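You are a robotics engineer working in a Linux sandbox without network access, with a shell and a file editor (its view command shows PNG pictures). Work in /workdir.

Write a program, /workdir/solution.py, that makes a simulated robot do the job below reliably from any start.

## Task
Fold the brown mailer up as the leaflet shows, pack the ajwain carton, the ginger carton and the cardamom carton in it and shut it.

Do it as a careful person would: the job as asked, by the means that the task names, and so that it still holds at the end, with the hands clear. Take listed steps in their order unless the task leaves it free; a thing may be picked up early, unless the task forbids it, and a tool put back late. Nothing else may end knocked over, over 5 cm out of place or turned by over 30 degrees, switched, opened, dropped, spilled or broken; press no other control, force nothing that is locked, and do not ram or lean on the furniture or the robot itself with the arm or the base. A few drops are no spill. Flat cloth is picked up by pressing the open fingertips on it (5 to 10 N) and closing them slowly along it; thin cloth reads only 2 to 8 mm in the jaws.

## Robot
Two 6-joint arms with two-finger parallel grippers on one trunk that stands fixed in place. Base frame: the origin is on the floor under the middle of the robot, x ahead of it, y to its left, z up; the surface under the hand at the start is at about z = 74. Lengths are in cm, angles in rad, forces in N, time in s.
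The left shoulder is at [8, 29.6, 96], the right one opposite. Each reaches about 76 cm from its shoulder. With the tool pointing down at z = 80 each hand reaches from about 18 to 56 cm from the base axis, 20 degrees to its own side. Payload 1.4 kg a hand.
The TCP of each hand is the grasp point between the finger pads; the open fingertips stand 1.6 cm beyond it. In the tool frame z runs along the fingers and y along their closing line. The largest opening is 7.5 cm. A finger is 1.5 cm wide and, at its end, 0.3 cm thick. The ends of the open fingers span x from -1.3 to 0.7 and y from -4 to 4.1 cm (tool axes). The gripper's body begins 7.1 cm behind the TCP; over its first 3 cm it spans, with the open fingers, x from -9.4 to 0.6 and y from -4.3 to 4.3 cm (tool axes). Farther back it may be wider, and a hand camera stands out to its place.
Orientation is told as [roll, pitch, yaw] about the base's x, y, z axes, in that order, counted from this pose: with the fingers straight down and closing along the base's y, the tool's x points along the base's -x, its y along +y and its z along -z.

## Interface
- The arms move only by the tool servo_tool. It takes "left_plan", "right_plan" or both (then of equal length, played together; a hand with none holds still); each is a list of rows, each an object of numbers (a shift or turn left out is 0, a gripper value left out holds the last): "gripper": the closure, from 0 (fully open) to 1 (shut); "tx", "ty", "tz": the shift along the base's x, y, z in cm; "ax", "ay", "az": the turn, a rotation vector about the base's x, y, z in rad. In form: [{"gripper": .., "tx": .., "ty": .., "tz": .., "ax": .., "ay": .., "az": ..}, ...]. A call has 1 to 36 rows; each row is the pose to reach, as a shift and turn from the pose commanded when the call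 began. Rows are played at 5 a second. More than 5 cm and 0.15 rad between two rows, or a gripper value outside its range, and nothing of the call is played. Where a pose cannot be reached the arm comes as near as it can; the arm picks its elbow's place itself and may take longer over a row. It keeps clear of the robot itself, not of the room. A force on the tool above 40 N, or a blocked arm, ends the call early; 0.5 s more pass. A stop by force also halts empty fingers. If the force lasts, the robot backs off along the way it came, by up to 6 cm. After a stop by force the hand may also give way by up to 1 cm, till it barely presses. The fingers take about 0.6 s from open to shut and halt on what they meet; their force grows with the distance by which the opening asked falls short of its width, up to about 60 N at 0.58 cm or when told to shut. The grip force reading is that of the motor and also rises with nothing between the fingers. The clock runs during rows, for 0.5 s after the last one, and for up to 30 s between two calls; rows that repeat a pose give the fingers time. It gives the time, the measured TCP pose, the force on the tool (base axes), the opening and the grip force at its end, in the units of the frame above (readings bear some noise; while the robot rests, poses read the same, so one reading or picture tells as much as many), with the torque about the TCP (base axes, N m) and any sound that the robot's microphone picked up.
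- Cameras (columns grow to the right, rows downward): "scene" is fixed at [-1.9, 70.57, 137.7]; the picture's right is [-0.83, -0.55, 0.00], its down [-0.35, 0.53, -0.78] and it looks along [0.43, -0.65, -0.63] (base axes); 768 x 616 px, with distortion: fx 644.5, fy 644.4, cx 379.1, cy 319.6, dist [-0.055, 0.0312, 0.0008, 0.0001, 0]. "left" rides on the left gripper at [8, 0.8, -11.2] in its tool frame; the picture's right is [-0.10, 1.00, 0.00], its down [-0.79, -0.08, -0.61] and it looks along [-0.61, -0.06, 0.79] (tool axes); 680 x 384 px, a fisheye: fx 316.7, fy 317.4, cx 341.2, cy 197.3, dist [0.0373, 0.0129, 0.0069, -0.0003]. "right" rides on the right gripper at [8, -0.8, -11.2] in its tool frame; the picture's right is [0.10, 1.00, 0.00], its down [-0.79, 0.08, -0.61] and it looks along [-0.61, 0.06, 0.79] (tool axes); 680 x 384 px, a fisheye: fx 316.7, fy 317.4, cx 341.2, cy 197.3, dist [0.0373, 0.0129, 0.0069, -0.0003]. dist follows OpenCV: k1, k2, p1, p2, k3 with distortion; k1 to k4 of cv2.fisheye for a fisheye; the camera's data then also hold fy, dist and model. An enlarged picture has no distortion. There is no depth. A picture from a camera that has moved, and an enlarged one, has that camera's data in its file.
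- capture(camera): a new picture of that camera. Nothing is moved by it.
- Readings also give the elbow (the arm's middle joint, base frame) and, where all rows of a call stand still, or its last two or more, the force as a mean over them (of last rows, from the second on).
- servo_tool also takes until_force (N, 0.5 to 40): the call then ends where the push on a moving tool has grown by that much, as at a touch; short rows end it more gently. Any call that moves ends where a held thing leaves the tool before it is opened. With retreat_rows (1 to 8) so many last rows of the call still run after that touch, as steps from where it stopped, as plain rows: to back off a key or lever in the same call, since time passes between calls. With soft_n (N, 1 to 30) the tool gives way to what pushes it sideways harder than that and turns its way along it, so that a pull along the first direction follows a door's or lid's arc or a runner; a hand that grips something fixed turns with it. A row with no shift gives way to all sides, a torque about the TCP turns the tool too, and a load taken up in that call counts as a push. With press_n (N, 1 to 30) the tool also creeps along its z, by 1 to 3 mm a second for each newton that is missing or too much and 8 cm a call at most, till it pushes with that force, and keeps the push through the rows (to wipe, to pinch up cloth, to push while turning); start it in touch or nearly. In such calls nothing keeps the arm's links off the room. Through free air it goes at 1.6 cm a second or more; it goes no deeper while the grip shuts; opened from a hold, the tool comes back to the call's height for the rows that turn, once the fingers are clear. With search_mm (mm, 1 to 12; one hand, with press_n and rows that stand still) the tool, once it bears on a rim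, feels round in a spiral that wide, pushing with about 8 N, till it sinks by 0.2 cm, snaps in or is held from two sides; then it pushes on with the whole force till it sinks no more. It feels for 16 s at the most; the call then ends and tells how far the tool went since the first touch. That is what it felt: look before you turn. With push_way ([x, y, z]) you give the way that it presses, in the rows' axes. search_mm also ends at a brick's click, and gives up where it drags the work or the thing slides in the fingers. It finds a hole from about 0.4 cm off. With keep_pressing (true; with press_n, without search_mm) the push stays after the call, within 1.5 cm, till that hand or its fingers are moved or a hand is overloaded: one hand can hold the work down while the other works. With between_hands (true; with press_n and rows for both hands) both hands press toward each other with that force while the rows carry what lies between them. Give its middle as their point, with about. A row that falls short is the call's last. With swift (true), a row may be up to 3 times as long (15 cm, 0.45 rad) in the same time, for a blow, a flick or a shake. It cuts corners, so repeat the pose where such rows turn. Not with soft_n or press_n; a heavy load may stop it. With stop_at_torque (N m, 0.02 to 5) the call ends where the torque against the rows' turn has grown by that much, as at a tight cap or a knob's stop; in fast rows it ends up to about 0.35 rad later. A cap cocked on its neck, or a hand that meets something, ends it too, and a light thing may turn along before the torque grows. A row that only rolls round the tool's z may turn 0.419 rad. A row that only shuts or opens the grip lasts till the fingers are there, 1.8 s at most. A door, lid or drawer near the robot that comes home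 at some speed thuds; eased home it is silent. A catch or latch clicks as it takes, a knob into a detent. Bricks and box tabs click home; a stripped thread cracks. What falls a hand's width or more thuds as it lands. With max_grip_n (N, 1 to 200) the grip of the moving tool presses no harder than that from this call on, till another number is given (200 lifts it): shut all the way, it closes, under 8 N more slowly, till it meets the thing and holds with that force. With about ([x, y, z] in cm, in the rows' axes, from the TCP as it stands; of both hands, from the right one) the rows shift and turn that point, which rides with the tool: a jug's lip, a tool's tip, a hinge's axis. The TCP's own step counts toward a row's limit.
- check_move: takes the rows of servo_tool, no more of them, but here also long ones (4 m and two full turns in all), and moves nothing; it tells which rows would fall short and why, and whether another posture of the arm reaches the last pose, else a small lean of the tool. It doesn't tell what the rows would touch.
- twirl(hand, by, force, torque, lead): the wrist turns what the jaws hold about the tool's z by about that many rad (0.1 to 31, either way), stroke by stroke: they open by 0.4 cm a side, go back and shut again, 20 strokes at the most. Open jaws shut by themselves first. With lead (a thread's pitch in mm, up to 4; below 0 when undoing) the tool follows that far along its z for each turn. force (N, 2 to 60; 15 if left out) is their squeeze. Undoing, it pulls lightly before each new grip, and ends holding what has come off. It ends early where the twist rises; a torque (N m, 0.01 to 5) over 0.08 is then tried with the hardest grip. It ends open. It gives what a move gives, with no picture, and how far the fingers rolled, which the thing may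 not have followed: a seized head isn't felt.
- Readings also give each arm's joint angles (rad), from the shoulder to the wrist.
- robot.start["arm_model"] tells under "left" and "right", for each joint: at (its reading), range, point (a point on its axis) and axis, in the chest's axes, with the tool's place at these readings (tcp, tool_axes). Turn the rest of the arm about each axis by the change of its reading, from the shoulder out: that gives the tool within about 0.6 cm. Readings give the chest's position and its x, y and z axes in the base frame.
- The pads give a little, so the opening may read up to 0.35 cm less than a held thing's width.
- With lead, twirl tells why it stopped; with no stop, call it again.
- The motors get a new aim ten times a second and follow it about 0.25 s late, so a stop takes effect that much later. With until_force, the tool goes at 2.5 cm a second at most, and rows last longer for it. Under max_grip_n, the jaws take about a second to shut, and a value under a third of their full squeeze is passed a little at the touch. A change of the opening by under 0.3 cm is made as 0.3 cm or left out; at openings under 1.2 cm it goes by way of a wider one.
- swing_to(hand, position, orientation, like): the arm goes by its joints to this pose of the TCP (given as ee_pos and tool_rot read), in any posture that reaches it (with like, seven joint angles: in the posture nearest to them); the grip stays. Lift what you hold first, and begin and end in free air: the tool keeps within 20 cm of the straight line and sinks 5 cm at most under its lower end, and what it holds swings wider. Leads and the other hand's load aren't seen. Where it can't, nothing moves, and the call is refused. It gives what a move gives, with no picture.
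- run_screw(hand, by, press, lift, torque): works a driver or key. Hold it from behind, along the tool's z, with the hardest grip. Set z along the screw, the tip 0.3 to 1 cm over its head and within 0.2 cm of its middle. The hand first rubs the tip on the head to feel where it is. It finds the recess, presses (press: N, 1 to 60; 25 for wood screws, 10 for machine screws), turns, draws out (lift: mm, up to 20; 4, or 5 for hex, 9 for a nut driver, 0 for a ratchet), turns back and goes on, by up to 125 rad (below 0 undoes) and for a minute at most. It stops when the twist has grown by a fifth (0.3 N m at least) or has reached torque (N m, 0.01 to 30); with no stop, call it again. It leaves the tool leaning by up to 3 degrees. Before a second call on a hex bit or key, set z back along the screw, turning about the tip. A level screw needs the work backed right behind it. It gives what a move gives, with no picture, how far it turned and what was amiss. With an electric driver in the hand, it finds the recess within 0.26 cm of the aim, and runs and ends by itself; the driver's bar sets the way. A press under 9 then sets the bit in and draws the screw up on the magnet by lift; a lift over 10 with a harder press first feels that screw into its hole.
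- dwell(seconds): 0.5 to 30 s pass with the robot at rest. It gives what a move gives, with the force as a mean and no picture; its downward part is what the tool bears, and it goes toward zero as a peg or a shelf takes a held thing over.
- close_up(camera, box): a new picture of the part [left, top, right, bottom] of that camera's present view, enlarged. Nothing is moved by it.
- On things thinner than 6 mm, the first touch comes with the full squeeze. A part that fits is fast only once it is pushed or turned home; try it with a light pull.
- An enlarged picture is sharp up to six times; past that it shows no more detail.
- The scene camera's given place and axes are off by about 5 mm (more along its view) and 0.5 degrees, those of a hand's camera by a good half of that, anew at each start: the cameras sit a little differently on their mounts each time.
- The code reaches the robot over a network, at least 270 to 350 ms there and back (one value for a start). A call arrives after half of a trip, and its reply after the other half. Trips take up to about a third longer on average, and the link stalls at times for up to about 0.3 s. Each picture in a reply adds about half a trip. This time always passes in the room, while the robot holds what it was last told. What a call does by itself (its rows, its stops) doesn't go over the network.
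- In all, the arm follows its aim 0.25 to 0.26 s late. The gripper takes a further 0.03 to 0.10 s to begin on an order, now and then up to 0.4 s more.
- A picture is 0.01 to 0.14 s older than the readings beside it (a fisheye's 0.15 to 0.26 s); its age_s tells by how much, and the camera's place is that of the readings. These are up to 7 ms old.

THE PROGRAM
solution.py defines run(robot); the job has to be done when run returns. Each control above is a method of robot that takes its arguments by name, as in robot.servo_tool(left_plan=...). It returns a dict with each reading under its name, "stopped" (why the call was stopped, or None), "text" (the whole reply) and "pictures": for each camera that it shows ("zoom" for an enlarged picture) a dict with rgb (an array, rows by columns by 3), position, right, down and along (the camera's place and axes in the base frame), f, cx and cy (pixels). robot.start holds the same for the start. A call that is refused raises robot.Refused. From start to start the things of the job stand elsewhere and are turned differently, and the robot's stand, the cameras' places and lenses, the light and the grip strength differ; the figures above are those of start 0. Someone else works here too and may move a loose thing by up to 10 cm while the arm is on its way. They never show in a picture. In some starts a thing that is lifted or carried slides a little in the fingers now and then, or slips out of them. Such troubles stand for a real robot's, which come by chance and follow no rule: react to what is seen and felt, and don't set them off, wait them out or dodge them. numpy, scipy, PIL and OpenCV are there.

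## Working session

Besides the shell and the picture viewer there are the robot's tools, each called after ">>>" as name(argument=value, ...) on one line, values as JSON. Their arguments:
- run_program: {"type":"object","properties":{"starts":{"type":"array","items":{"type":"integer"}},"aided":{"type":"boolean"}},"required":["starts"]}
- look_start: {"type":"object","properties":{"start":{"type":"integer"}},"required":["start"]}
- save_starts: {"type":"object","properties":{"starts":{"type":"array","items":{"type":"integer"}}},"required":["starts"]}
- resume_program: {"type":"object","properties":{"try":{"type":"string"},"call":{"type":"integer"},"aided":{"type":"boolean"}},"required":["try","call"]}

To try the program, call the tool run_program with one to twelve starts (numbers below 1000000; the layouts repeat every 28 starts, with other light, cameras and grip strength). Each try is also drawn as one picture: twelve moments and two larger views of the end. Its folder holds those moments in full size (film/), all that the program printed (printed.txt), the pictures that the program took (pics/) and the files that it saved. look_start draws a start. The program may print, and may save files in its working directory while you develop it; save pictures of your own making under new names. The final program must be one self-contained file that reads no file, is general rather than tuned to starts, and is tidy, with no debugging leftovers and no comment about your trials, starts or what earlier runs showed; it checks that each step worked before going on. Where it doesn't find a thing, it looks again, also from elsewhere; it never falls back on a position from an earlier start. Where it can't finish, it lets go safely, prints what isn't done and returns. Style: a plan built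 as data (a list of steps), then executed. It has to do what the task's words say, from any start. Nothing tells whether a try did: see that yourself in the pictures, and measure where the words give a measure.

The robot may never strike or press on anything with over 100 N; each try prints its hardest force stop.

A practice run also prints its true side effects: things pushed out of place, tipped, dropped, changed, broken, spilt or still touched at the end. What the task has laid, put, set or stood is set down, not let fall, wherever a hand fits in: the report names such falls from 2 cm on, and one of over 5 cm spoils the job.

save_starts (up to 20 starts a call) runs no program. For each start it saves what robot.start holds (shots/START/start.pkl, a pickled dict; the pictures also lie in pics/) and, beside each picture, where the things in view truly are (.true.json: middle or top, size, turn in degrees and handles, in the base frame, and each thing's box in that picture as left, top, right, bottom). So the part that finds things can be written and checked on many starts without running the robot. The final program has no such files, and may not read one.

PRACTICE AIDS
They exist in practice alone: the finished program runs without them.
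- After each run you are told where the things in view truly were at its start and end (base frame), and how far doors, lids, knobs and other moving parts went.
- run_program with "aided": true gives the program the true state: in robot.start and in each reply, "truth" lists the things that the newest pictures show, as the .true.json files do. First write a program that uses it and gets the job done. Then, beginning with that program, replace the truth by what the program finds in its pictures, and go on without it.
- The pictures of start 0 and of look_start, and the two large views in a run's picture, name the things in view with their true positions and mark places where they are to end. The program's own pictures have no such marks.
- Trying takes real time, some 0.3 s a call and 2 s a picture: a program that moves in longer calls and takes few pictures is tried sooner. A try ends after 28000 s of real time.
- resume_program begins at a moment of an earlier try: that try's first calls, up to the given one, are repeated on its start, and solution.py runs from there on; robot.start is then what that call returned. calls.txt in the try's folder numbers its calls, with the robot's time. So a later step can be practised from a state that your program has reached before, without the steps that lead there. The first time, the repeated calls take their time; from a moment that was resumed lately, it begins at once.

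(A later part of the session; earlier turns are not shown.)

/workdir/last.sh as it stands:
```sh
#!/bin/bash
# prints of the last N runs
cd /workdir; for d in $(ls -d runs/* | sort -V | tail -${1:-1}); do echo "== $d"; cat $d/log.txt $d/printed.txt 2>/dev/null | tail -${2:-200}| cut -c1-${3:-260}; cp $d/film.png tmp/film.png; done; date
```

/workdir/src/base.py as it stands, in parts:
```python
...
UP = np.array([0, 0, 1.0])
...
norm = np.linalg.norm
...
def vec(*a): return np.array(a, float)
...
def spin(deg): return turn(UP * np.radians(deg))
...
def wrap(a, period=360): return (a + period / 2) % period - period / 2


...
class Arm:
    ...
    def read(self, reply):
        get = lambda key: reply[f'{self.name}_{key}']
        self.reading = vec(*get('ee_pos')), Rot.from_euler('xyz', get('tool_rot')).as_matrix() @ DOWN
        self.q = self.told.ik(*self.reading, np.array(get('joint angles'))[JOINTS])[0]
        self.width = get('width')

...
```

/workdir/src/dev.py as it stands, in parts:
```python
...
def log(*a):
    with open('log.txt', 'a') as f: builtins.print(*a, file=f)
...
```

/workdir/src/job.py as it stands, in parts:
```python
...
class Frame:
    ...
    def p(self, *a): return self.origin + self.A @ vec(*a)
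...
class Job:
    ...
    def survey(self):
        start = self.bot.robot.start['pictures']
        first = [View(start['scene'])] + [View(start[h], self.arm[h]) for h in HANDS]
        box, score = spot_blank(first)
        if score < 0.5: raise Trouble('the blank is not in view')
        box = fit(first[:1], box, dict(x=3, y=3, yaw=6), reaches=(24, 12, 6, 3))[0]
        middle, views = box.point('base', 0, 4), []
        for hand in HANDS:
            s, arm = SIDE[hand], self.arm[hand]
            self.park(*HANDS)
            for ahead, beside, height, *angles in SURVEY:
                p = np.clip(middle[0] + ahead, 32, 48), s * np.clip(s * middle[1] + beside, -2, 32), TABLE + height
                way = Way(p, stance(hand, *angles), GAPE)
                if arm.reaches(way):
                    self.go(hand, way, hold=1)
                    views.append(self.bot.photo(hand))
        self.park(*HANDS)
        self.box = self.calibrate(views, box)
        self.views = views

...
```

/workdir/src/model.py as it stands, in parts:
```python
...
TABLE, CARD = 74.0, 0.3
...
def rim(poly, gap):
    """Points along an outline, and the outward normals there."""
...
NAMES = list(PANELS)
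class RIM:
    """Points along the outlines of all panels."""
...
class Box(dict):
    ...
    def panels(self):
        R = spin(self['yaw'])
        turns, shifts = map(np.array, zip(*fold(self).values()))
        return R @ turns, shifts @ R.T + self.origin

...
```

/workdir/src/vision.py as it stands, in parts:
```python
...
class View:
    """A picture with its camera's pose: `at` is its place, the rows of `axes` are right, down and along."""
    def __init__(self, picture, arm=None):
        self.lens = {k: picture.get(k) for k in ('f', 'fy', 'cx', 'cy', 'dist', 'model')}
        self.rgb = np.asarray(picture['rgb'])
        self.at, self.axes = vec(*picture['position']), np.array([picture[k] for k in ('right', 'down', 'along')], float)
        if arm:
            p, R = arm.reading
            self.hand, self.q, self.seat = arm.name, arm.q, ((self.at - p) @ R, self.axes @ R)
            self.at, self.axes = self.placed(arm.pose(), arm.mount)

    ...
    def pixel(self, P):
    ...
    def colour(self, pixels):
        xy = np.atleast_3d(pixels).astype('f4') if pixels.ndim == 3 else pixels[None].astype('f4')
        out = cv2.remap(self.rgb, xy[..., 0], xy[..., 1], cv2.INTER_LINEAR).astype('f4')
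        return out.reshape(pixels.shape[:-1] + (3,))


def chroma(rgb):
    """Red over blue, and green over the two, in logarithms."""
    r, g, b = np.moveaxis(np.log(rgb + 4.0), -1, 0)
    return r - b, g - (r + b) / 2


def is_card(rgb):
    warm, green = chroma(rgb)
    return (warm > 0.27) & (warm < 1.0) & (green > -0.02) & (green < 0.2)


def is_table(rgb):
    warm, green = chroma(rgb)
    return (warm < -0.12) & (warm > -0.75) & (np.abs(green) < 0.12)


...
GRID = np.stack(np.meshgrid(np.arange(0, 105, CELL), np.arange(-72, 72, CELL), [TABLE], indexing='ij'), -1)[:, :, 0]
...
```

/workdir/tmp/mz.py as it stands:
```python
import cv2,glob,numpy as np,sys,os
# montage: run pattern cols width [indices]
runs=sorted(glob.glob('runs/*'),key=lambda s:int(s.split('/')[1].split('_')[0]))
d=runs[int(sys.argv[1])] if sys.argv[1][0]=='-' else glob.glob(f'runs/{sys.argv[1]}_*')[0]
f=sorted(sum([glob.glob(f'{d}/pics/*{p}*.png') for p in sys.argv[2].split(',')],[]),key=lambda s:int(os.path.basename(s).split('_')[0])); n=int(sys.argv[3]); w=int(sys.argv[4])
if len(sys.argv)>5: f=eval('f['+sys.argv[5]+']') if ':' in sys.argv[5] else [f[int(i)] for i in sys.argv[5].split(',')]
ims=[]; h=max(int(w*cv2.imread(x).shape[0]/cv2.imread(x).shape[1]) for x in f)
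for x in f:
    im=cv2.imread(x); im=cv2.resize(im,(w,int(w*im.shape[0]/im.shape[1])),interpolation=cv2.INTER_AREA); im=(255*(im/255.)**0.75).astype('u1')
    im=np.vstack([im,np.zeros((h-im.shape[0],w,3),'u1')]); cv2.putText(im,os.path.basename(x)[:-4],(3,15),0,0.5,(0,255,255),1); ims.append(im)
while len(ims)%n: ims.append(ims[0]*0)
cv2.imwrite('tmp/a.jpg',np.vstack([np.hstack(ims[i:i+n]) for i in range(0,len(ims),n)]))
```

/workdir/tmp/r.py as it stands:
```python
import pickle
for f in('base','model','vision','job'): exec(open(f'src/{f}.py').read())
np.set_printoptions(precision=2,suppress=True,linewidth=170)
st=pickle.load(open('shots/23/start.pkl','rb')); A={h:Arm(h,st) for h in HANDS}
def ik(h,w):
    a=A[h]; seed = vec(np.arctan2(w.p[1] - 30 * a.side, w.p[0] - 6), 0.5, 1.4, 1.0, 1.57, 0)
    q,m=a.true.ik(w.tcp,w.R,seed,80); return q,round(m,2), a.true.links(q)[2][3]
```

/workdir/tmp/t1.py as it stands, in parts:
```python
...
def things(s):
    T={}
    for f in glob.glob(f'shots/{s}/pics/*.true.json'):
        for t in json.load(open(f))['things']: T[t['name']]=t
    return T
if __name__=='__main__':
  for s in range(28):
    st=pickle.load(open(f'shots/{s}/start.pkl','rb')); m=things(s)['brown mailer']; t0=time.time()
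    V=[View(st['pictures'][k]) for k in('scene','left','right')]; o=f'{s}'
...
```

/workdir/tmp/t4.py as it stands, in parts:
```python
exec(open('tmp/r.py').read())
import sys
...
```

```bash
cd /workdir; ./last.sh; python3 tmp/mz.py -1 left,zoom 3 480
```

```text
== runs/085_start23
[23] close_lid ['right'] call 231 t=591
  pinned M0.0,-0.1 y0 lt=94 li=86 |l -9.4,-4.0,7.5 e0,-0.4,-0.4 P-0,-0,-21 |r 13.3,6.7,20.3 e0.3,-0.3,-0.7 P0,-4,-4
  0.0 M-0.1,-0.1 y0 B=90 Lid=-13 |r 0.1,4.9,22.2 e0.1,0.0,-0.3 P-0,0,-0
  7.49 M0.0,-0.1 y0 B=91 Lid=-2 Tk=71 |r 0.1,1.1,20.5 e0.1,0.1,-0.6 P1,-1,-1
  7.49 Lid=11 Tk=92 |r 0.2,-1.4,17.4 e0.2,-0.4,-0.8 P1,0,-2
  6.53 M-0.1,-0.1 y0 Lid=12 Tk=112 |r 0.4,-1.9,15.1 e0.4,-0.8,-0.9 P0,1,-3
  5.05 Lid=15 Tk=127 |r 0.3,-1.2,13.7 e0.3,-0.2,-0.8 P0,1,-2
  4.16 M0.0,-0.1 y0 Lid=24 Tk=135 |r 0.2,2.7,13.5 e0.2,0.4,-0.3 P0,-2,-1
  4.16 M0,-0.2 y-1 Lid=39 |r 0.2,1.2,12.6 e0.2,0.4,-0.1 P2,-4,1
  4.16 M0.1,-0.3 y-1 Lid=52 |r 0.2,0.1,11.5 e0.2,0.4,0.1 P1,-3,-1
  4.52 Lid=64 Tk=124 |r 0.2,-0.4,10.3 e0.2,0.4,0.1 P2,-4,0
  7.49 M0.1,-0.4 y-2 Tk=107 |r 0.1,-0.2,10.2 e0.1,0.8,0.1 P1,-3,0
  7.49 Lid=89 Tk=91 |r 0.1,-0.8,7.8 e0.1,0.7,0.2 P0,-1,-2
  7.49 Lid=91 Tk=88 |r 0.0,-0.8,7.6 e0.0,0.7,-0.1 P2,-2,-6
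  left |r 0.4,-1.5,14.0 e0.4,0,-0.6 P1,-1,1
  end
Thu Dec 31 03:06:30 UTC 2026
```

View /workdir/tmp/a.jpg

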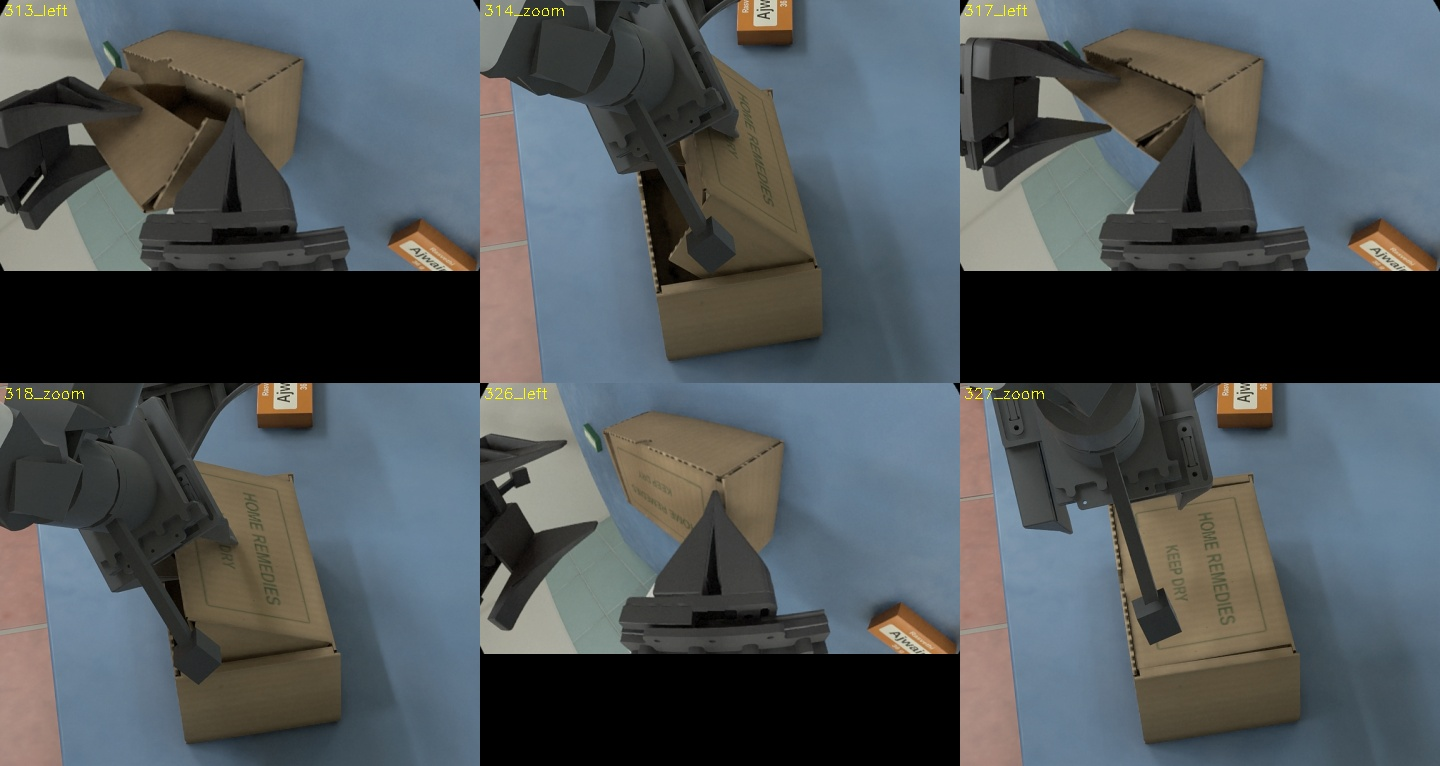

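```bash
cd /workdir; cat > tmp/lay.py <<'E'
exec(open('tmp/r.py').read())
import json,glob
def truth(s):
    T={}
    for f in glob.glob(f'shots/{s}/pics/*.true.json'):
        for t in json.load(open(f))['things']: T[t['name']]=t
    return T
if __name__=='__main__':
  ims=[]
  for s in range(28):
    T=truth(s); st=pickle.load(open(f'shots/{s}/start.pkl','rb')); v=View(st['pictures']['scene'])
    G=np.stack(np.meshgrid(np.arange(95,5,-.6),np.arange(66,-66,-.6),[TABLE],indexing='ij'),-1)[:,:,0]
    im=np.ascontiguousarray((255*(v.colour(v.pixel(G))/255)**.7).astype('u1')[...,::-1])
    px=lambda p:(int((66-p[1])/.6),int((95-p[0])/.6))
    o=f'{s}:'
    for n,c in (('ajwain',(0,128,255)),('ginger',(255,255,0)),('cardamom',(0,255,0))):
        t=T.get(n+' carton')
        if not t: o+=' -'; continue
        P=[px(vec(*t['centre'])+spin(t['yaw'])@vec(a*t['size'][0]/2,b*t['size'][1]/2,0)) for a,b in((1,1),(1,-1),(-1,-1),(-1,1))]
        cv2.polylines(im,[np.array(P)],True,c,1); o+=f" {t['centre'][0]:.0f},{t['centre'][1]:.0f}"
    for y in (30,-30): cv2.circle(im,px((6,y)),int(54/.6),(0,0,255),1)
    cv2.putText(im,str(s),(2,12),0,.45,(0,255,255),1); ims.append(im); print(o,end=' |')
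  cv2.imwrite('tmp/a.jpg',np.vstack([np.hstack(ims[i:i+7]) for i in range(0,28,7)]),[1,92])
E
python3 tmp/lay.py
```

```text
0: 26,30 31,40 35,-32 |1: 39,38 54,40 49,-19 |2: 51,43 64,38 56,-38 |3: 25,31 33,45 33,-19 |4: 41,31 66,34 33,-29 |5: 35,28 48,36 44,-29 |6: 29,32 57,11 26,-42 |7: 25,24 47,31 25,-35 |8: 39,32 27,26 46,-37 |9: 34,38 52,40 52,-26 |10: 54,23 53,43 31,-36 |11: 42,42 40,33 37,-37 |12: 37,28 51,23 38,-43 |13: 34,38 50,32 48,-34 |14: 32,27 57,28 42,-37 |15: 32,45 42,48 44,-16 |16: 37,27 55,28 42,-46 |17: 40,36 58,40 52,-38 |18: 57,19 36,33 43,-29 |19: 39,42 58,37 42,-30 |20: 27,44 47,36 22,-18 |21: 23,13 25,34 22,-41 |22: 28,28 45,31 62,-30 |23: 53,18 45,38 42,-42 |24: 44,50 55,43 48,-17 |25: 27,42 46,42 31,-22 |26: 31,45 50,44 46,-28 |27: 38,19 43,34 44,-40 |
```

View /workdir/tmp/a.jpg

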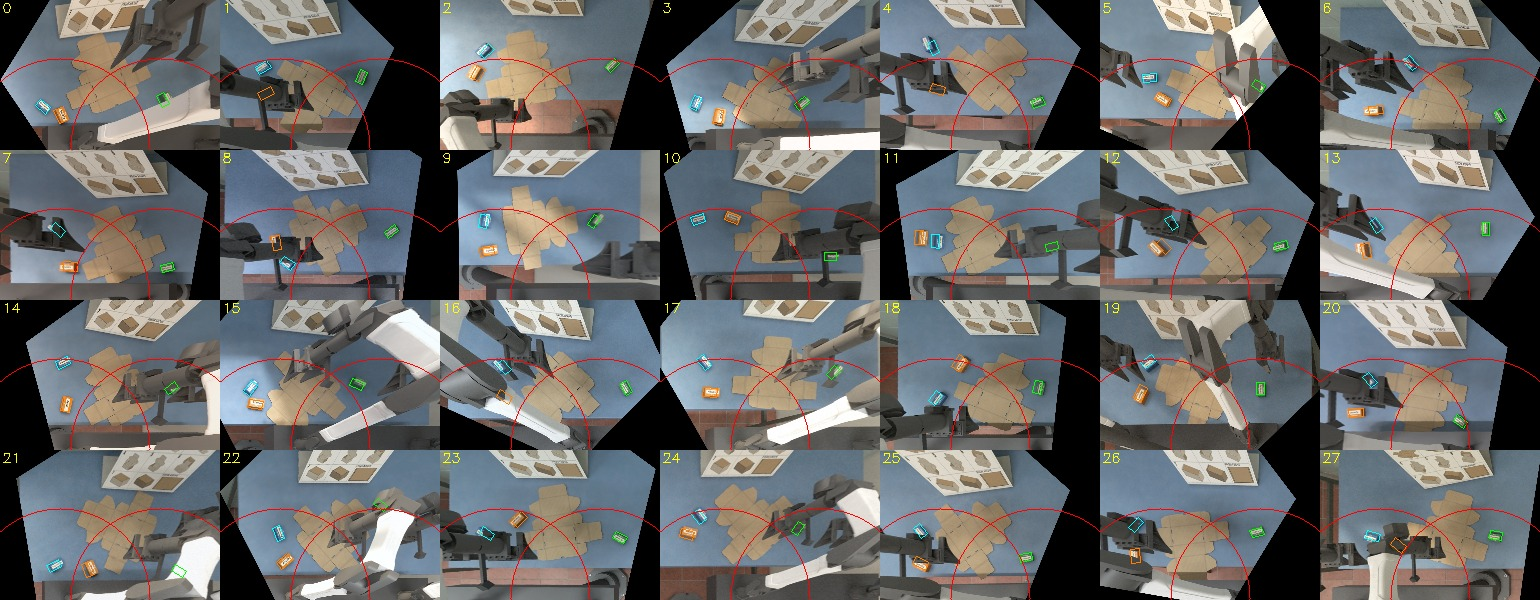

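```bash
cd /workdir; cat > tmp/col.py <<'E'
exec(open('tmp/lay.py').read().split("if __name__")[0])
S={n:[] for n in('ajwain','ginger','cardamom','table')}; crops=[]
for s in range(28):
    T=truth(s); st=pickle.load(open(f'shots/{s}/start.pkl','rb'))
    for cam in ('scene','left','right'):
        v=View(st['pictures'][cam])
        for t in json.load(open(f'shots/{s}/pics/000_{cam}.true.json'))['things']:
            n=t['name'].split()[0]
            if n not in S: continue
            l,tp,r,b=[int(x) for x in t['box']]; c=v.rgb[max(tp-6,0):b+6,max(l-6,0):r+6]
            if min(c.shape[:2])<20: continue
            if s%3==0 and cam!='scene' or s%7==0: crops.append(cv2.resize(c,(120,90)))
            w,g=chroma(cv2.GaussianBlur(c,(3,3),0).astype('f4')); w,g=w.ravel(),g.ravel()
            m={'ajwain':w>1.0,'ginger':w<-0.8,'cardamom':g>0.25}[n]
            if m.mean()>.1: S[n].append([np.median(w[m]),np.median(g[m]),m.mean()])
        w,g=chroma(cv2.GaussianBlur(v.rgb,(3,3),0).astype('f4')); m=(w<-0.2)&(v.rgb.max(2)>40)
        if m.mean()>.1:S['table'].append([np.percentile(w[m],2),np.median(w[m]),np.percentile(g[m],98)])
for n,a in S.items(): print(n,len(a),np.percentile(a,[0,10,50,90,100],axis=0).T)
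crops=crops[:40]; crops+= [crops[0]*0]*(-len(crops)%10)
cv2.imwrite('tmp/a.jpg',np.vstack([np.hstack(crops[i:i+10]) for i in range(0,len(crops),10)])[...,::-1])
E
python3 tmp/col.py
```

```text
Traceback (most recent call last):
  File "/workdir/tmp/col.py", line 10, in <module>
    l,tp,r,b=[int(x) for x in t['box']]; c=v.rgb[max(tp-6,0):b+6,max(l-6,0):r+6]
                              ~^^^^^^^
KeyError: 'box'
```

View /workdir/tmp/a.jpg

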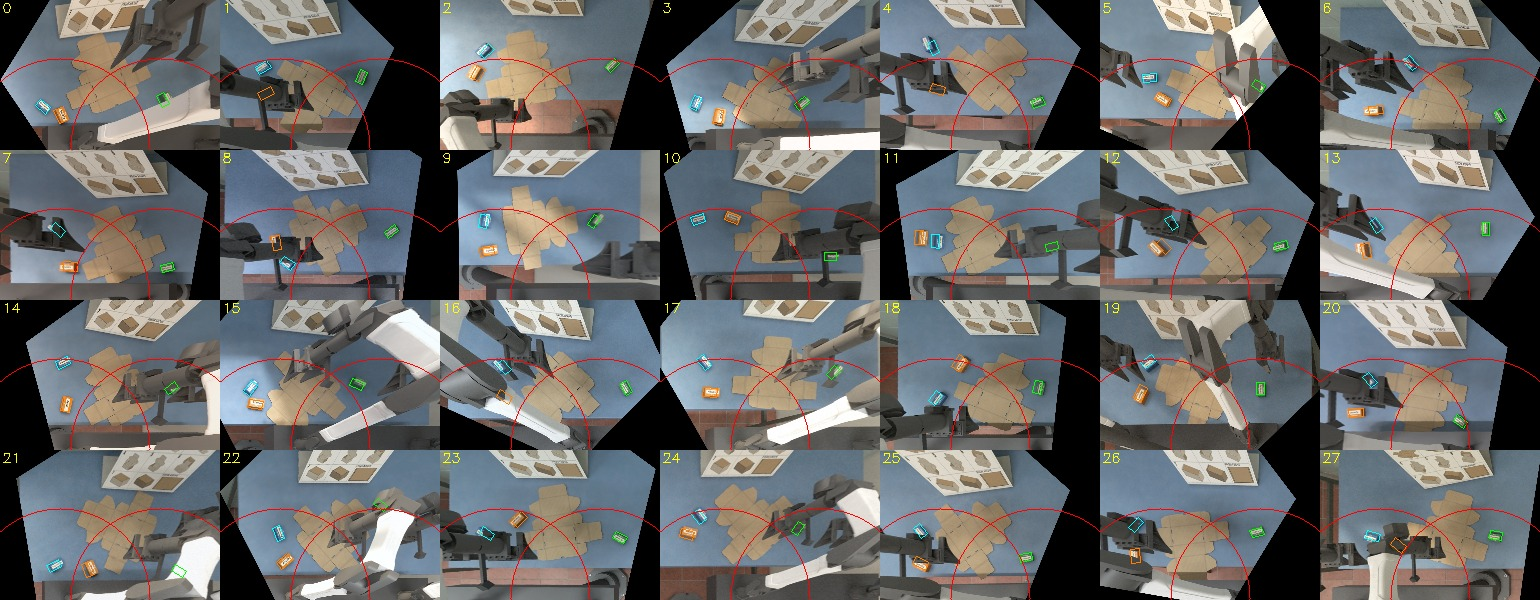

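```bash
cd /workdir; python3 -c "
import json; print(json.load(open('shots/0/pics/000_scene.true.json'))['things'][1])"; K=$(python3 -c "
import json; print([k for k in json.load(open('shots/0/pics/000_scene.true.json'))['things'][1] if 'box' in k or 'pix' in k][0])"); sed -i "s/t\['box'\]/t['$K']/" tmp/col.py; python3 tmp/col.py
```

```text
{'name': 'ajwain carton', 'centre': [25.9, 29.6, 74.8], 'size': [8.5, 5.0, 1.7], 'yaw': 24.0, 'tilt': 0, 'foot_top_z': [74.0, 75.7], 'box': [336, 442, 413, 493]}Traceback (most recent call last):
  File "/workdir/tmp/col.py", line 10, in <module>
    l,tp,r,b=[int(x) for x in t['box']]; c=v.rgb[max(tp-6,0):b+6,max(l-6,0):r+6]
                              ~^^^^^^^
KeyError: 'box'
```

```bash
cd /workdir; sed -i "s/if n not in S: continue/if n not in S or 'box' not in t: continue/" tmp/col.py; python3 tmp/col.py
```

```text
ajwain 61 [[1.15 1.2  1.33 1.53 1.64]
 [0.05 0.07 0.13 0.19 0.23]
 [0.1  0.11 0.16 0.22 0.32]]
ginger 19 [[-1.02 -1.01 -0.93 -0.87 -0.86]
 [ 0.03  0.03  0.06  0.08  0.1 ]
 [ 0.1   0.11  0.13  0.19  0.25]]
cardamom 70 [[-0.35 -0.23 -0.1  -0.02  0.02]
 [ 0.35  0.36  0.39  0.42  0.43]
 [ 0.11  0.14  0.19  0.25  0.37]]
table 84 [[-0.64 -0.55 -0.45 -0.38 -0.33]
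 [-0.53 -0.47 -0.37 -0.3  -0.26]
 [ 0.01  0.03  0.05  0.07  0.11]]
```

View /workdir/tmp/a.jpg

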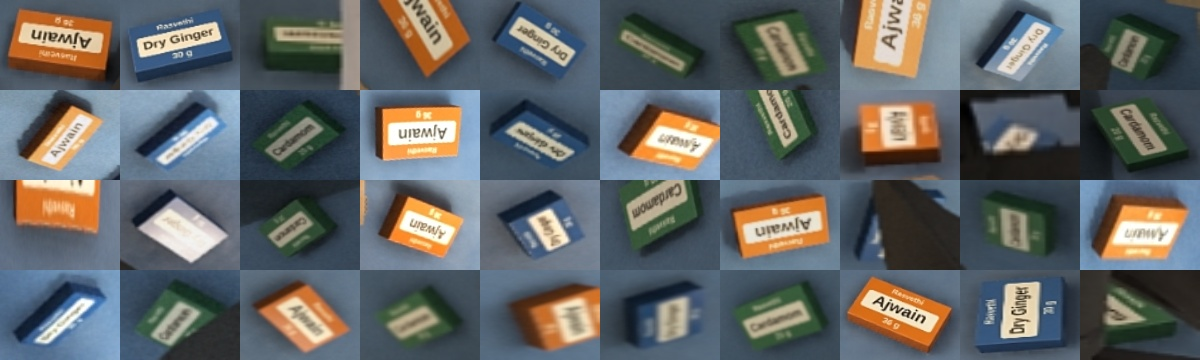

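```bash
cd /workdir; cat > tmp/col2.py <<'E'
exec(open('tmp/lay.py').read().split("if __name__")[0])
out=[]
for n in ('ajwain','ginger','cardamom'):
  row=[]
  for s in (0,2,9,10,23,18):
    T=truth(s); st=pickle.load(open(f'shots/{s}/start.pkl','rb')); v=View(st['pictures']['scene']); t=T[n+' carton']
    G=np.stack(np.meshgrid(np.arange(-6,6,.05),np.arange(4,-4,-.05),[t['size'][2]]),-1)[:,:,0]@spin(t['yaw']).T+(*t['centre'][:2],74)
    row.append(v.colour(v.pixel(G)).astype('u1'))
  out.append(np.hstack(row))
cv2.imwrite('tmp/a.jpg',np.vstack(out)[...,::-1])
E
python3 tmp/col2.py
```

```text
(no output)
```

View /workdir/tmp/a.jpg

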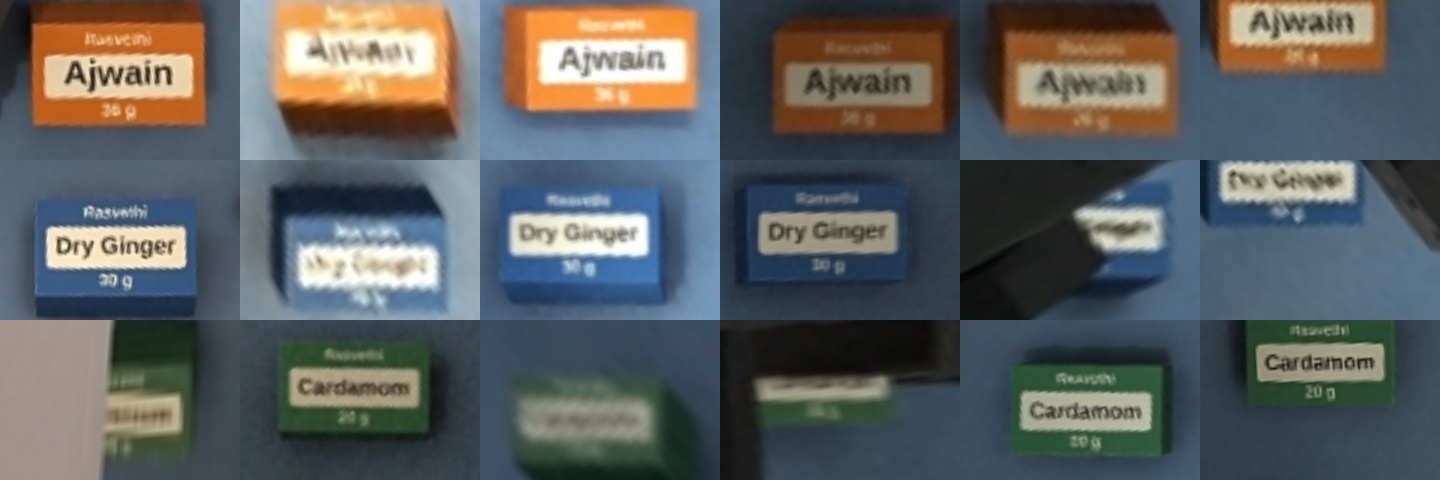

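```bash
cd /workdir; cat >> src/vision.py <<'E'


def silhouette(view, box):
    """The mailer's shape in the picture."""
    T = box.panels()
    P = np.einsum('nij,nj->ni', T[0][RIM.panel], RIM.point + RIM.normal * 0.05 + UP * CARD / 2) + T[1][RIM.panel]
    pixels, shape = np.rint(view.pixel(P) * 8).astype('i4'), np.zeros(view.rgb.shape[:2], 'u1')
    for i in range(len(NAMES)): cv2.fillPoly(shape, [pixels[RIM.panel == i]], 1, shift=3)
    return shape.view(bool)


def likeness(views, box):
    """The pixels of card, and the pixels of table, that the box would cover."""
    shapes = [silhouette(v, box) for v in views]
    return vec(*(sum(np.count_nonzero(s & v.kinds[k]) for v, s in zip(views, shapes)) for k in (0, 1)))


def likeliest(views, boxes):
    return max(boxes, key=lambda box: likeness(views, box) @ (1, -1))


# ---- The cartons: length, width, height, and the test for their colour (from warmth against the table's, and green) ----
CARTONS = {'ajwain': (8.5, 5.0, 1.7, lambda warm, green: (warm > 1.2) & (green > -0.02)),
           'ginger': (8.0, 4.8, 1.7, lambda warm, green: warm < -0.2),
           'cardamom': (7.5, 4.5, 1.6, lambda warm, green: (warm < 0.7) & (green > 0.2))}
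LABEL = 0.87, 0.44           # share of a carton's top that its pale label takes


def find_carton(view, name, z=TABLE):
    """The x, y and yaw of a carton whose bottom is at height z, or None."""
    length, width, height, test = CARTONS[name]
    table = np.median(chroma(view.rgb[view.kinds[1]])[0]) if view.kinds[1].sum() > 500 else -0.4
    level = UP * (z + height - TABLE)

    def tinted(P):
        warm, green = chroma(view.colour(view.pixel(P + level)))
        return test(warm - table, green)
    a, b = length * LABEL[0] / 2, width * LABEL[1] / 2
    points, normals = rim([(a, b), (-a, b), (-a, -b), (a, -b)], 0.4)
    inner, outer, border = (np.append((points + d * normals) @ (1, 1j), []) for d in (-0.17, 0.17, 0.3))
    patch = np.stack(np.meshgrid(*[np.arange(-9, 9.01, 0.1)] * 2, [0.0]), -1)[:, :, 0]
    density = cv2.blur(tinted(GRID).astype('f4'), (11, 11))
    for _ in range(3):
        i = np.unravel_index(density.argmax(), density.shape)
        if density[i] < 0.15: break
        density[norm(GRID - GRID[i], axis=2) < 7] = 0
        pale = cv2.GaussianBlur(np.log(view.colour(view.pixel(GRID[i] + patch + level)).min(2) + 8), (0, 0), 0.7)

        def steps(at, yaw):
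            where = [(at[:, None] + np.exp(1j * np.radians(yaw))[:, None] * ring + 9 + 9j) * 10 for ring in (inner, outer)]
            one, two = (cv2.remap(pale, w.real.astype('f4'), w.imag.astype('f4'), cv2.INTER_LINEAR) for w in where)
            return one - two
        at, yaw = 0j, 0.0
        for span, count, swing, turns in ((3, 21, 90, 37), (0.4, 9, 6, 9), (0.1, 9, 1.5, 9)):
            x, y, t = (g.ravel() for g in np.meshgrid(*[np.linspace(-span, span, count)] * 2, np.linspace(-swing, swing, turns)))
            best = np.tanh(steps(at + x + 1j * y, yaw + t) / (0.3 if span > 1 else 1)).sum(1).argmax()
            at, yaw = at + x[best] + 1j * y[best], yaw + t[best]
        around = at + np.exp(1j * np.radians(yaw)) * border
        sharp = steps(np.array([at]), np.array([yaw]))[0] > 0.1
        coloured = tinted(GRID[i] + np.column_stack([around.real, around.imag, 0 * around.real]))
        if sharp.mean() > 0.75 and sharp[normals[:, 0] != 0].mean() > 0.4 and coloured.mean() > 0.4:
            return vec(GRID[i][0] + at.real, GRID[i][1] + at.imag, wrap(yaw, 180))
E
python3 - <<'E'
s=open('/workdir/src/vision.py').read()
s=s.replace("        self.rgb = np.asarray(picture['rgb'])\n","        self.rgb = np.asarray(picture['rgb'])\n        self.kinds = is_card(self.rgb), is_table(self.rgb)\n")
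s=s.replace("(np.append((points + d * normals) @ (1, 1j), []) for d in","((points + d * normals) @ (1, 1j) for d in")
open('/workdir/src/vision.py','w').write(s)
E
cat > tmp/car.py <<'E'
exec(open('tmp/lay.py').read().split("if __name__")[0])
import time
bad=[];E={c:[] for c in('scene','left','right')}; t0=time.time();n=0
for s in range(28):
    T=truth(s); st=pickle.load(open(f'shots/{s}/start.pkl','rb'))
    for cam in ('scene','left','right'):
        v=View(st['pictures'][cam]); vis={t['name']:t for t in json.load(open(f'shots/{s}/pics/000_{cam}.true.json'))['things'] if 'box' in t}
        for name in CARTONS:
            r=find_carton(v,name); t=T[name+' carton']; n+=1
            if r is not None:
                e=np.r_[r[:2]-t['centre'][:2],wrap(r[2]-t['yaw'],180)]; E[cam].append(e)
                if norm(e[:2])>(3 if cam=='scene' else 7) or abs(e[2])>7: print('wrong',s,cam,name,r,e)
            elif name+' carton' in vis:
                l,tp,r_,b=vis[name+' carton']['box']; c=v.rgb[max(tp-6,0):b+6,max(l-6,0):r_+6]
                if min(c.shape[:2])>8: c=cv2.resize(c,(100,75)); cv2.putText(c,f'{s}{cam[0]}{name[0]}',(1,10),0,.4,(255,255,0),1); bad.append(c)
print((time.time()-t0)/n)
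for c,e in E.items(): print(c,len(e),np.mean(e,0),np.std(e,0))
bad+= [bad[0]*0]*(-len(bad)%12)
cv2.imwrite('tmp/a.jpg',np.vstack([np.hstack(bad[i:i+12]) for i in range(0,len(bad),12)])[...,::-1])
E
python3 tmp/car.py
```

```text
wrong 0 left ginger [29.43 39.25 57.62] [-1.57 -0.95  7.62]
wrong 0 left cardamom [ 42.88 -31.65  35.38] [7.88 0.15 7.38]
wrong 4 right ginger [60.6  29.45 22.75] [-5.5  -4.55 -0.25]
wrong 6 right ajwain [34.6 39.1 88. ] [ 5.7  6.7 -6. ]
wrong 11 left ajwain [ 44.52  42.25 -12.25] [ 2.02 -0.25 -7.25]
wrong 11 left ginger [ 41.23  32.7  -11.12] [ 0.93  0.   -7.12]
wrong 12 right ajwain [34.12 30.48 52.38] [-3.08  2.58  8.38]
wrong 12 right ginger [49.83 26.25 41.12] [-1.27  3.35  7.12]
wrong 18 scene ginger [ 35.75  29.35 -36.88] [-0.45 -3.35  0.12]
wrong 18 left cardamom [ 39.85 -21.62 -11.5 ] [-2.75  7.07  0.5 ]
wrong 21 left cardamom [ 27.27 -43.2   68.88] [ 4.88 -1.8   9.88]
0.023002604643503826
scene 53 [-0.1  -0.21  0.04] [0.74 1.01 0.52]
left 46 [-0.01 -0.66 -0.16] [2.14 2.01 3.59]
right 45 [-0.35 -0.02  0.16] [1.93 2.67 2.68]
```

View /workdir/tmp/a.jpg

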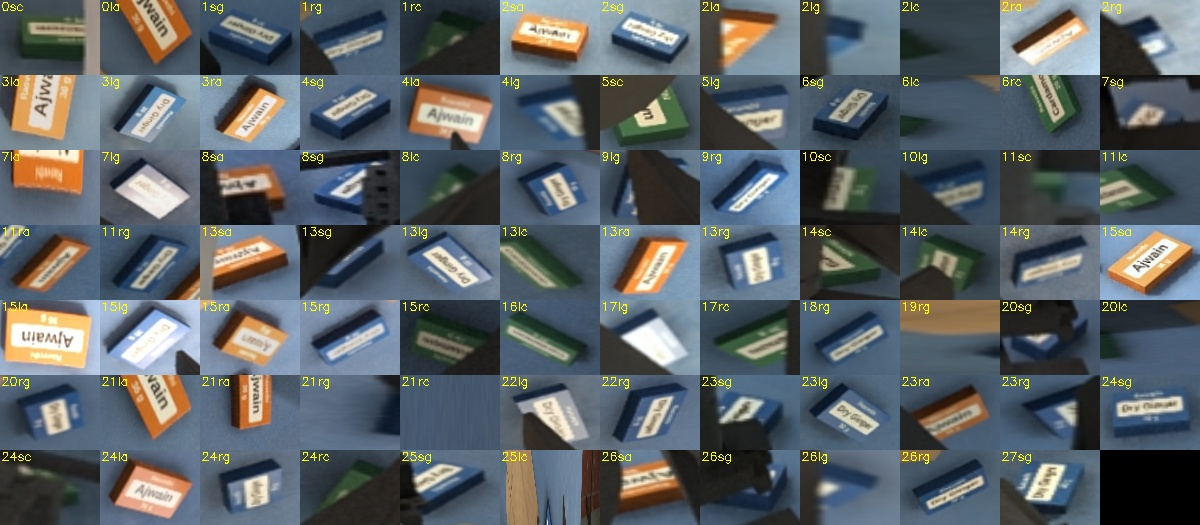

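```bash
cd /workdir; python3 - <<'E'
s=open('src/vision.py').read()
i=s.index("# ---- The cartons")
s=s[:i]+'''# ---- The cartons: length, width, height, the way their colour lies in chroma, and from where on it is not the table's or card's ----
CARTONS = {'ajwain': (8.5, 5.0, 1.7, (1, 0), 1.05), 'ginger': (8.0, 4.8, 1.7, (-1, 0), 0.1), 'cardamom': (7.5, 4.5, 1.6, (0, 2.5), 0.25)}
LABEL = 0.87, 0.44           # share of a carton's top that its pale label takes


def find_carton(view, name, z=TABLE):
    """The x, y and yaw of a carton whose bottom is at height z, or None."""
    length, width, height, hue, least = CARTONS[name]
    colour = lambda P: view.colour(view.pixel(P + UP * (z + height - TABLE)))
    table = np.median(chroma(view.rgb[view.kinds[1]]), 1) if view.kinds[1].sum() > 500 else vec(-0.4, 0.03)
    rgb = colour(GRID)
    tint = np.stack(chroma(rgb), -1)
    score = np.clip((tint - table) @ hue - least, 0, 0.3) * (tint[..., 1] > -0.04) * (rgb.max(2) > 25)
    density = cv2.blur(score, (11, 11))
    a, b = length * LABEL[0] / 2, width * LABEL[1] / 2
    points, normals = rim([(a, b), (-a, b), (-a, -b), (a, -b)], 0.4)
    ends = normals[:, 0] != 0
    ring = lambda at, yaw, out: at + np.exp(1j * np.radians(yaw)) * ((points + out * normals) @ (1, 1j))
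    patch = np.stack(np.meshgrid(*[np.arange(-9, 9.01, 0.1)] * 2, [0.0]), -1)[:, :, 0]
    for _ in range(4):
        i = np.unravel_index(density.argmax(), density.shape)
        if density[i] < 0.01: break
        density[norm(GRID - GRID[i], axis=2) < 6] = 0
        near = cv2.GaussianBlur(colour(GRID[i] + patch), (0, 0), 0.7)
        pale = np.log(near.min(2) + 8)
        pick = lambda image, w: cv2.remap(image, *[(10 * np.atleast_2d(c) + 90).astype('f4') for c in (w.real, w.imag)], cv2.INTER_LINEAR)
        steps = lambda at, yaw: pick(pale, ring(at, yaw, -0.17)) - pick(pale, ring(at, yaw, 0.17))
        at, yaw = 0j, 0.0
        for span, count, swing, turns in ((3.3, 23, 90, 37), (0.4, 9, 6, 9), (0.1, 9, 1.5, 9)):
            x, y, t = (g.reshape(-1, 1) for g in np.meshgrid(*[np.linspace(-span, span, count)] * 2, np.linspace(-swing, swing, turns)))
            best = np.tanh(steps(at + x + 1j * y, yaw + t) / (0.1 if span > 1 else 0.5)).sum(1).argmax()
            at, yaw = at + x[best, 0] + 1j * y[best, 0], yaw + t[best, 0]
        sharp = steps(at, yaw)[0] > 0.03
        border, label = (np.median(chroma(pick(near, ring(at, yaw, out)[~ends])[0]), 1) for out in (0.8, -0.25))
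        hues = {other: (border - label) @ size[3] for other, size in CARTONS.items()}
        if sharp.mean() > 0.85 and sharp[ends].mean() > 0.6 and hues[name] > 0.15 and hues[name] == max(hues.values()):
            return vec(GRID[i][0] + at.real, GRID[i][1] + at.imag, wrap(yaw, 180))
'''
open('src/vision.py','w').write(s)
E
sed -i "s/>(3 if cam=='scene' else 7) or abs(e\[2\])>7/>(3.5 if cam=='scene' else 10) or abs(e[2])>11/" tmp/car.py; python3 tmp/car.py
```

```text
wrong 8 scene ginger [26.9  25.43 71.88] [-0.2  -0.18 16.88]
0.04050442907545301
scene 62 [-0.05 -0.07  0.35] [0.78 1.02 2.18]
left 49 [-0.13 -0.57 -0.56] [1.97 1.85 3.33]
right 53 [-0.37  0.16 -0.2 ] [1.84 2.98 2.33]
```

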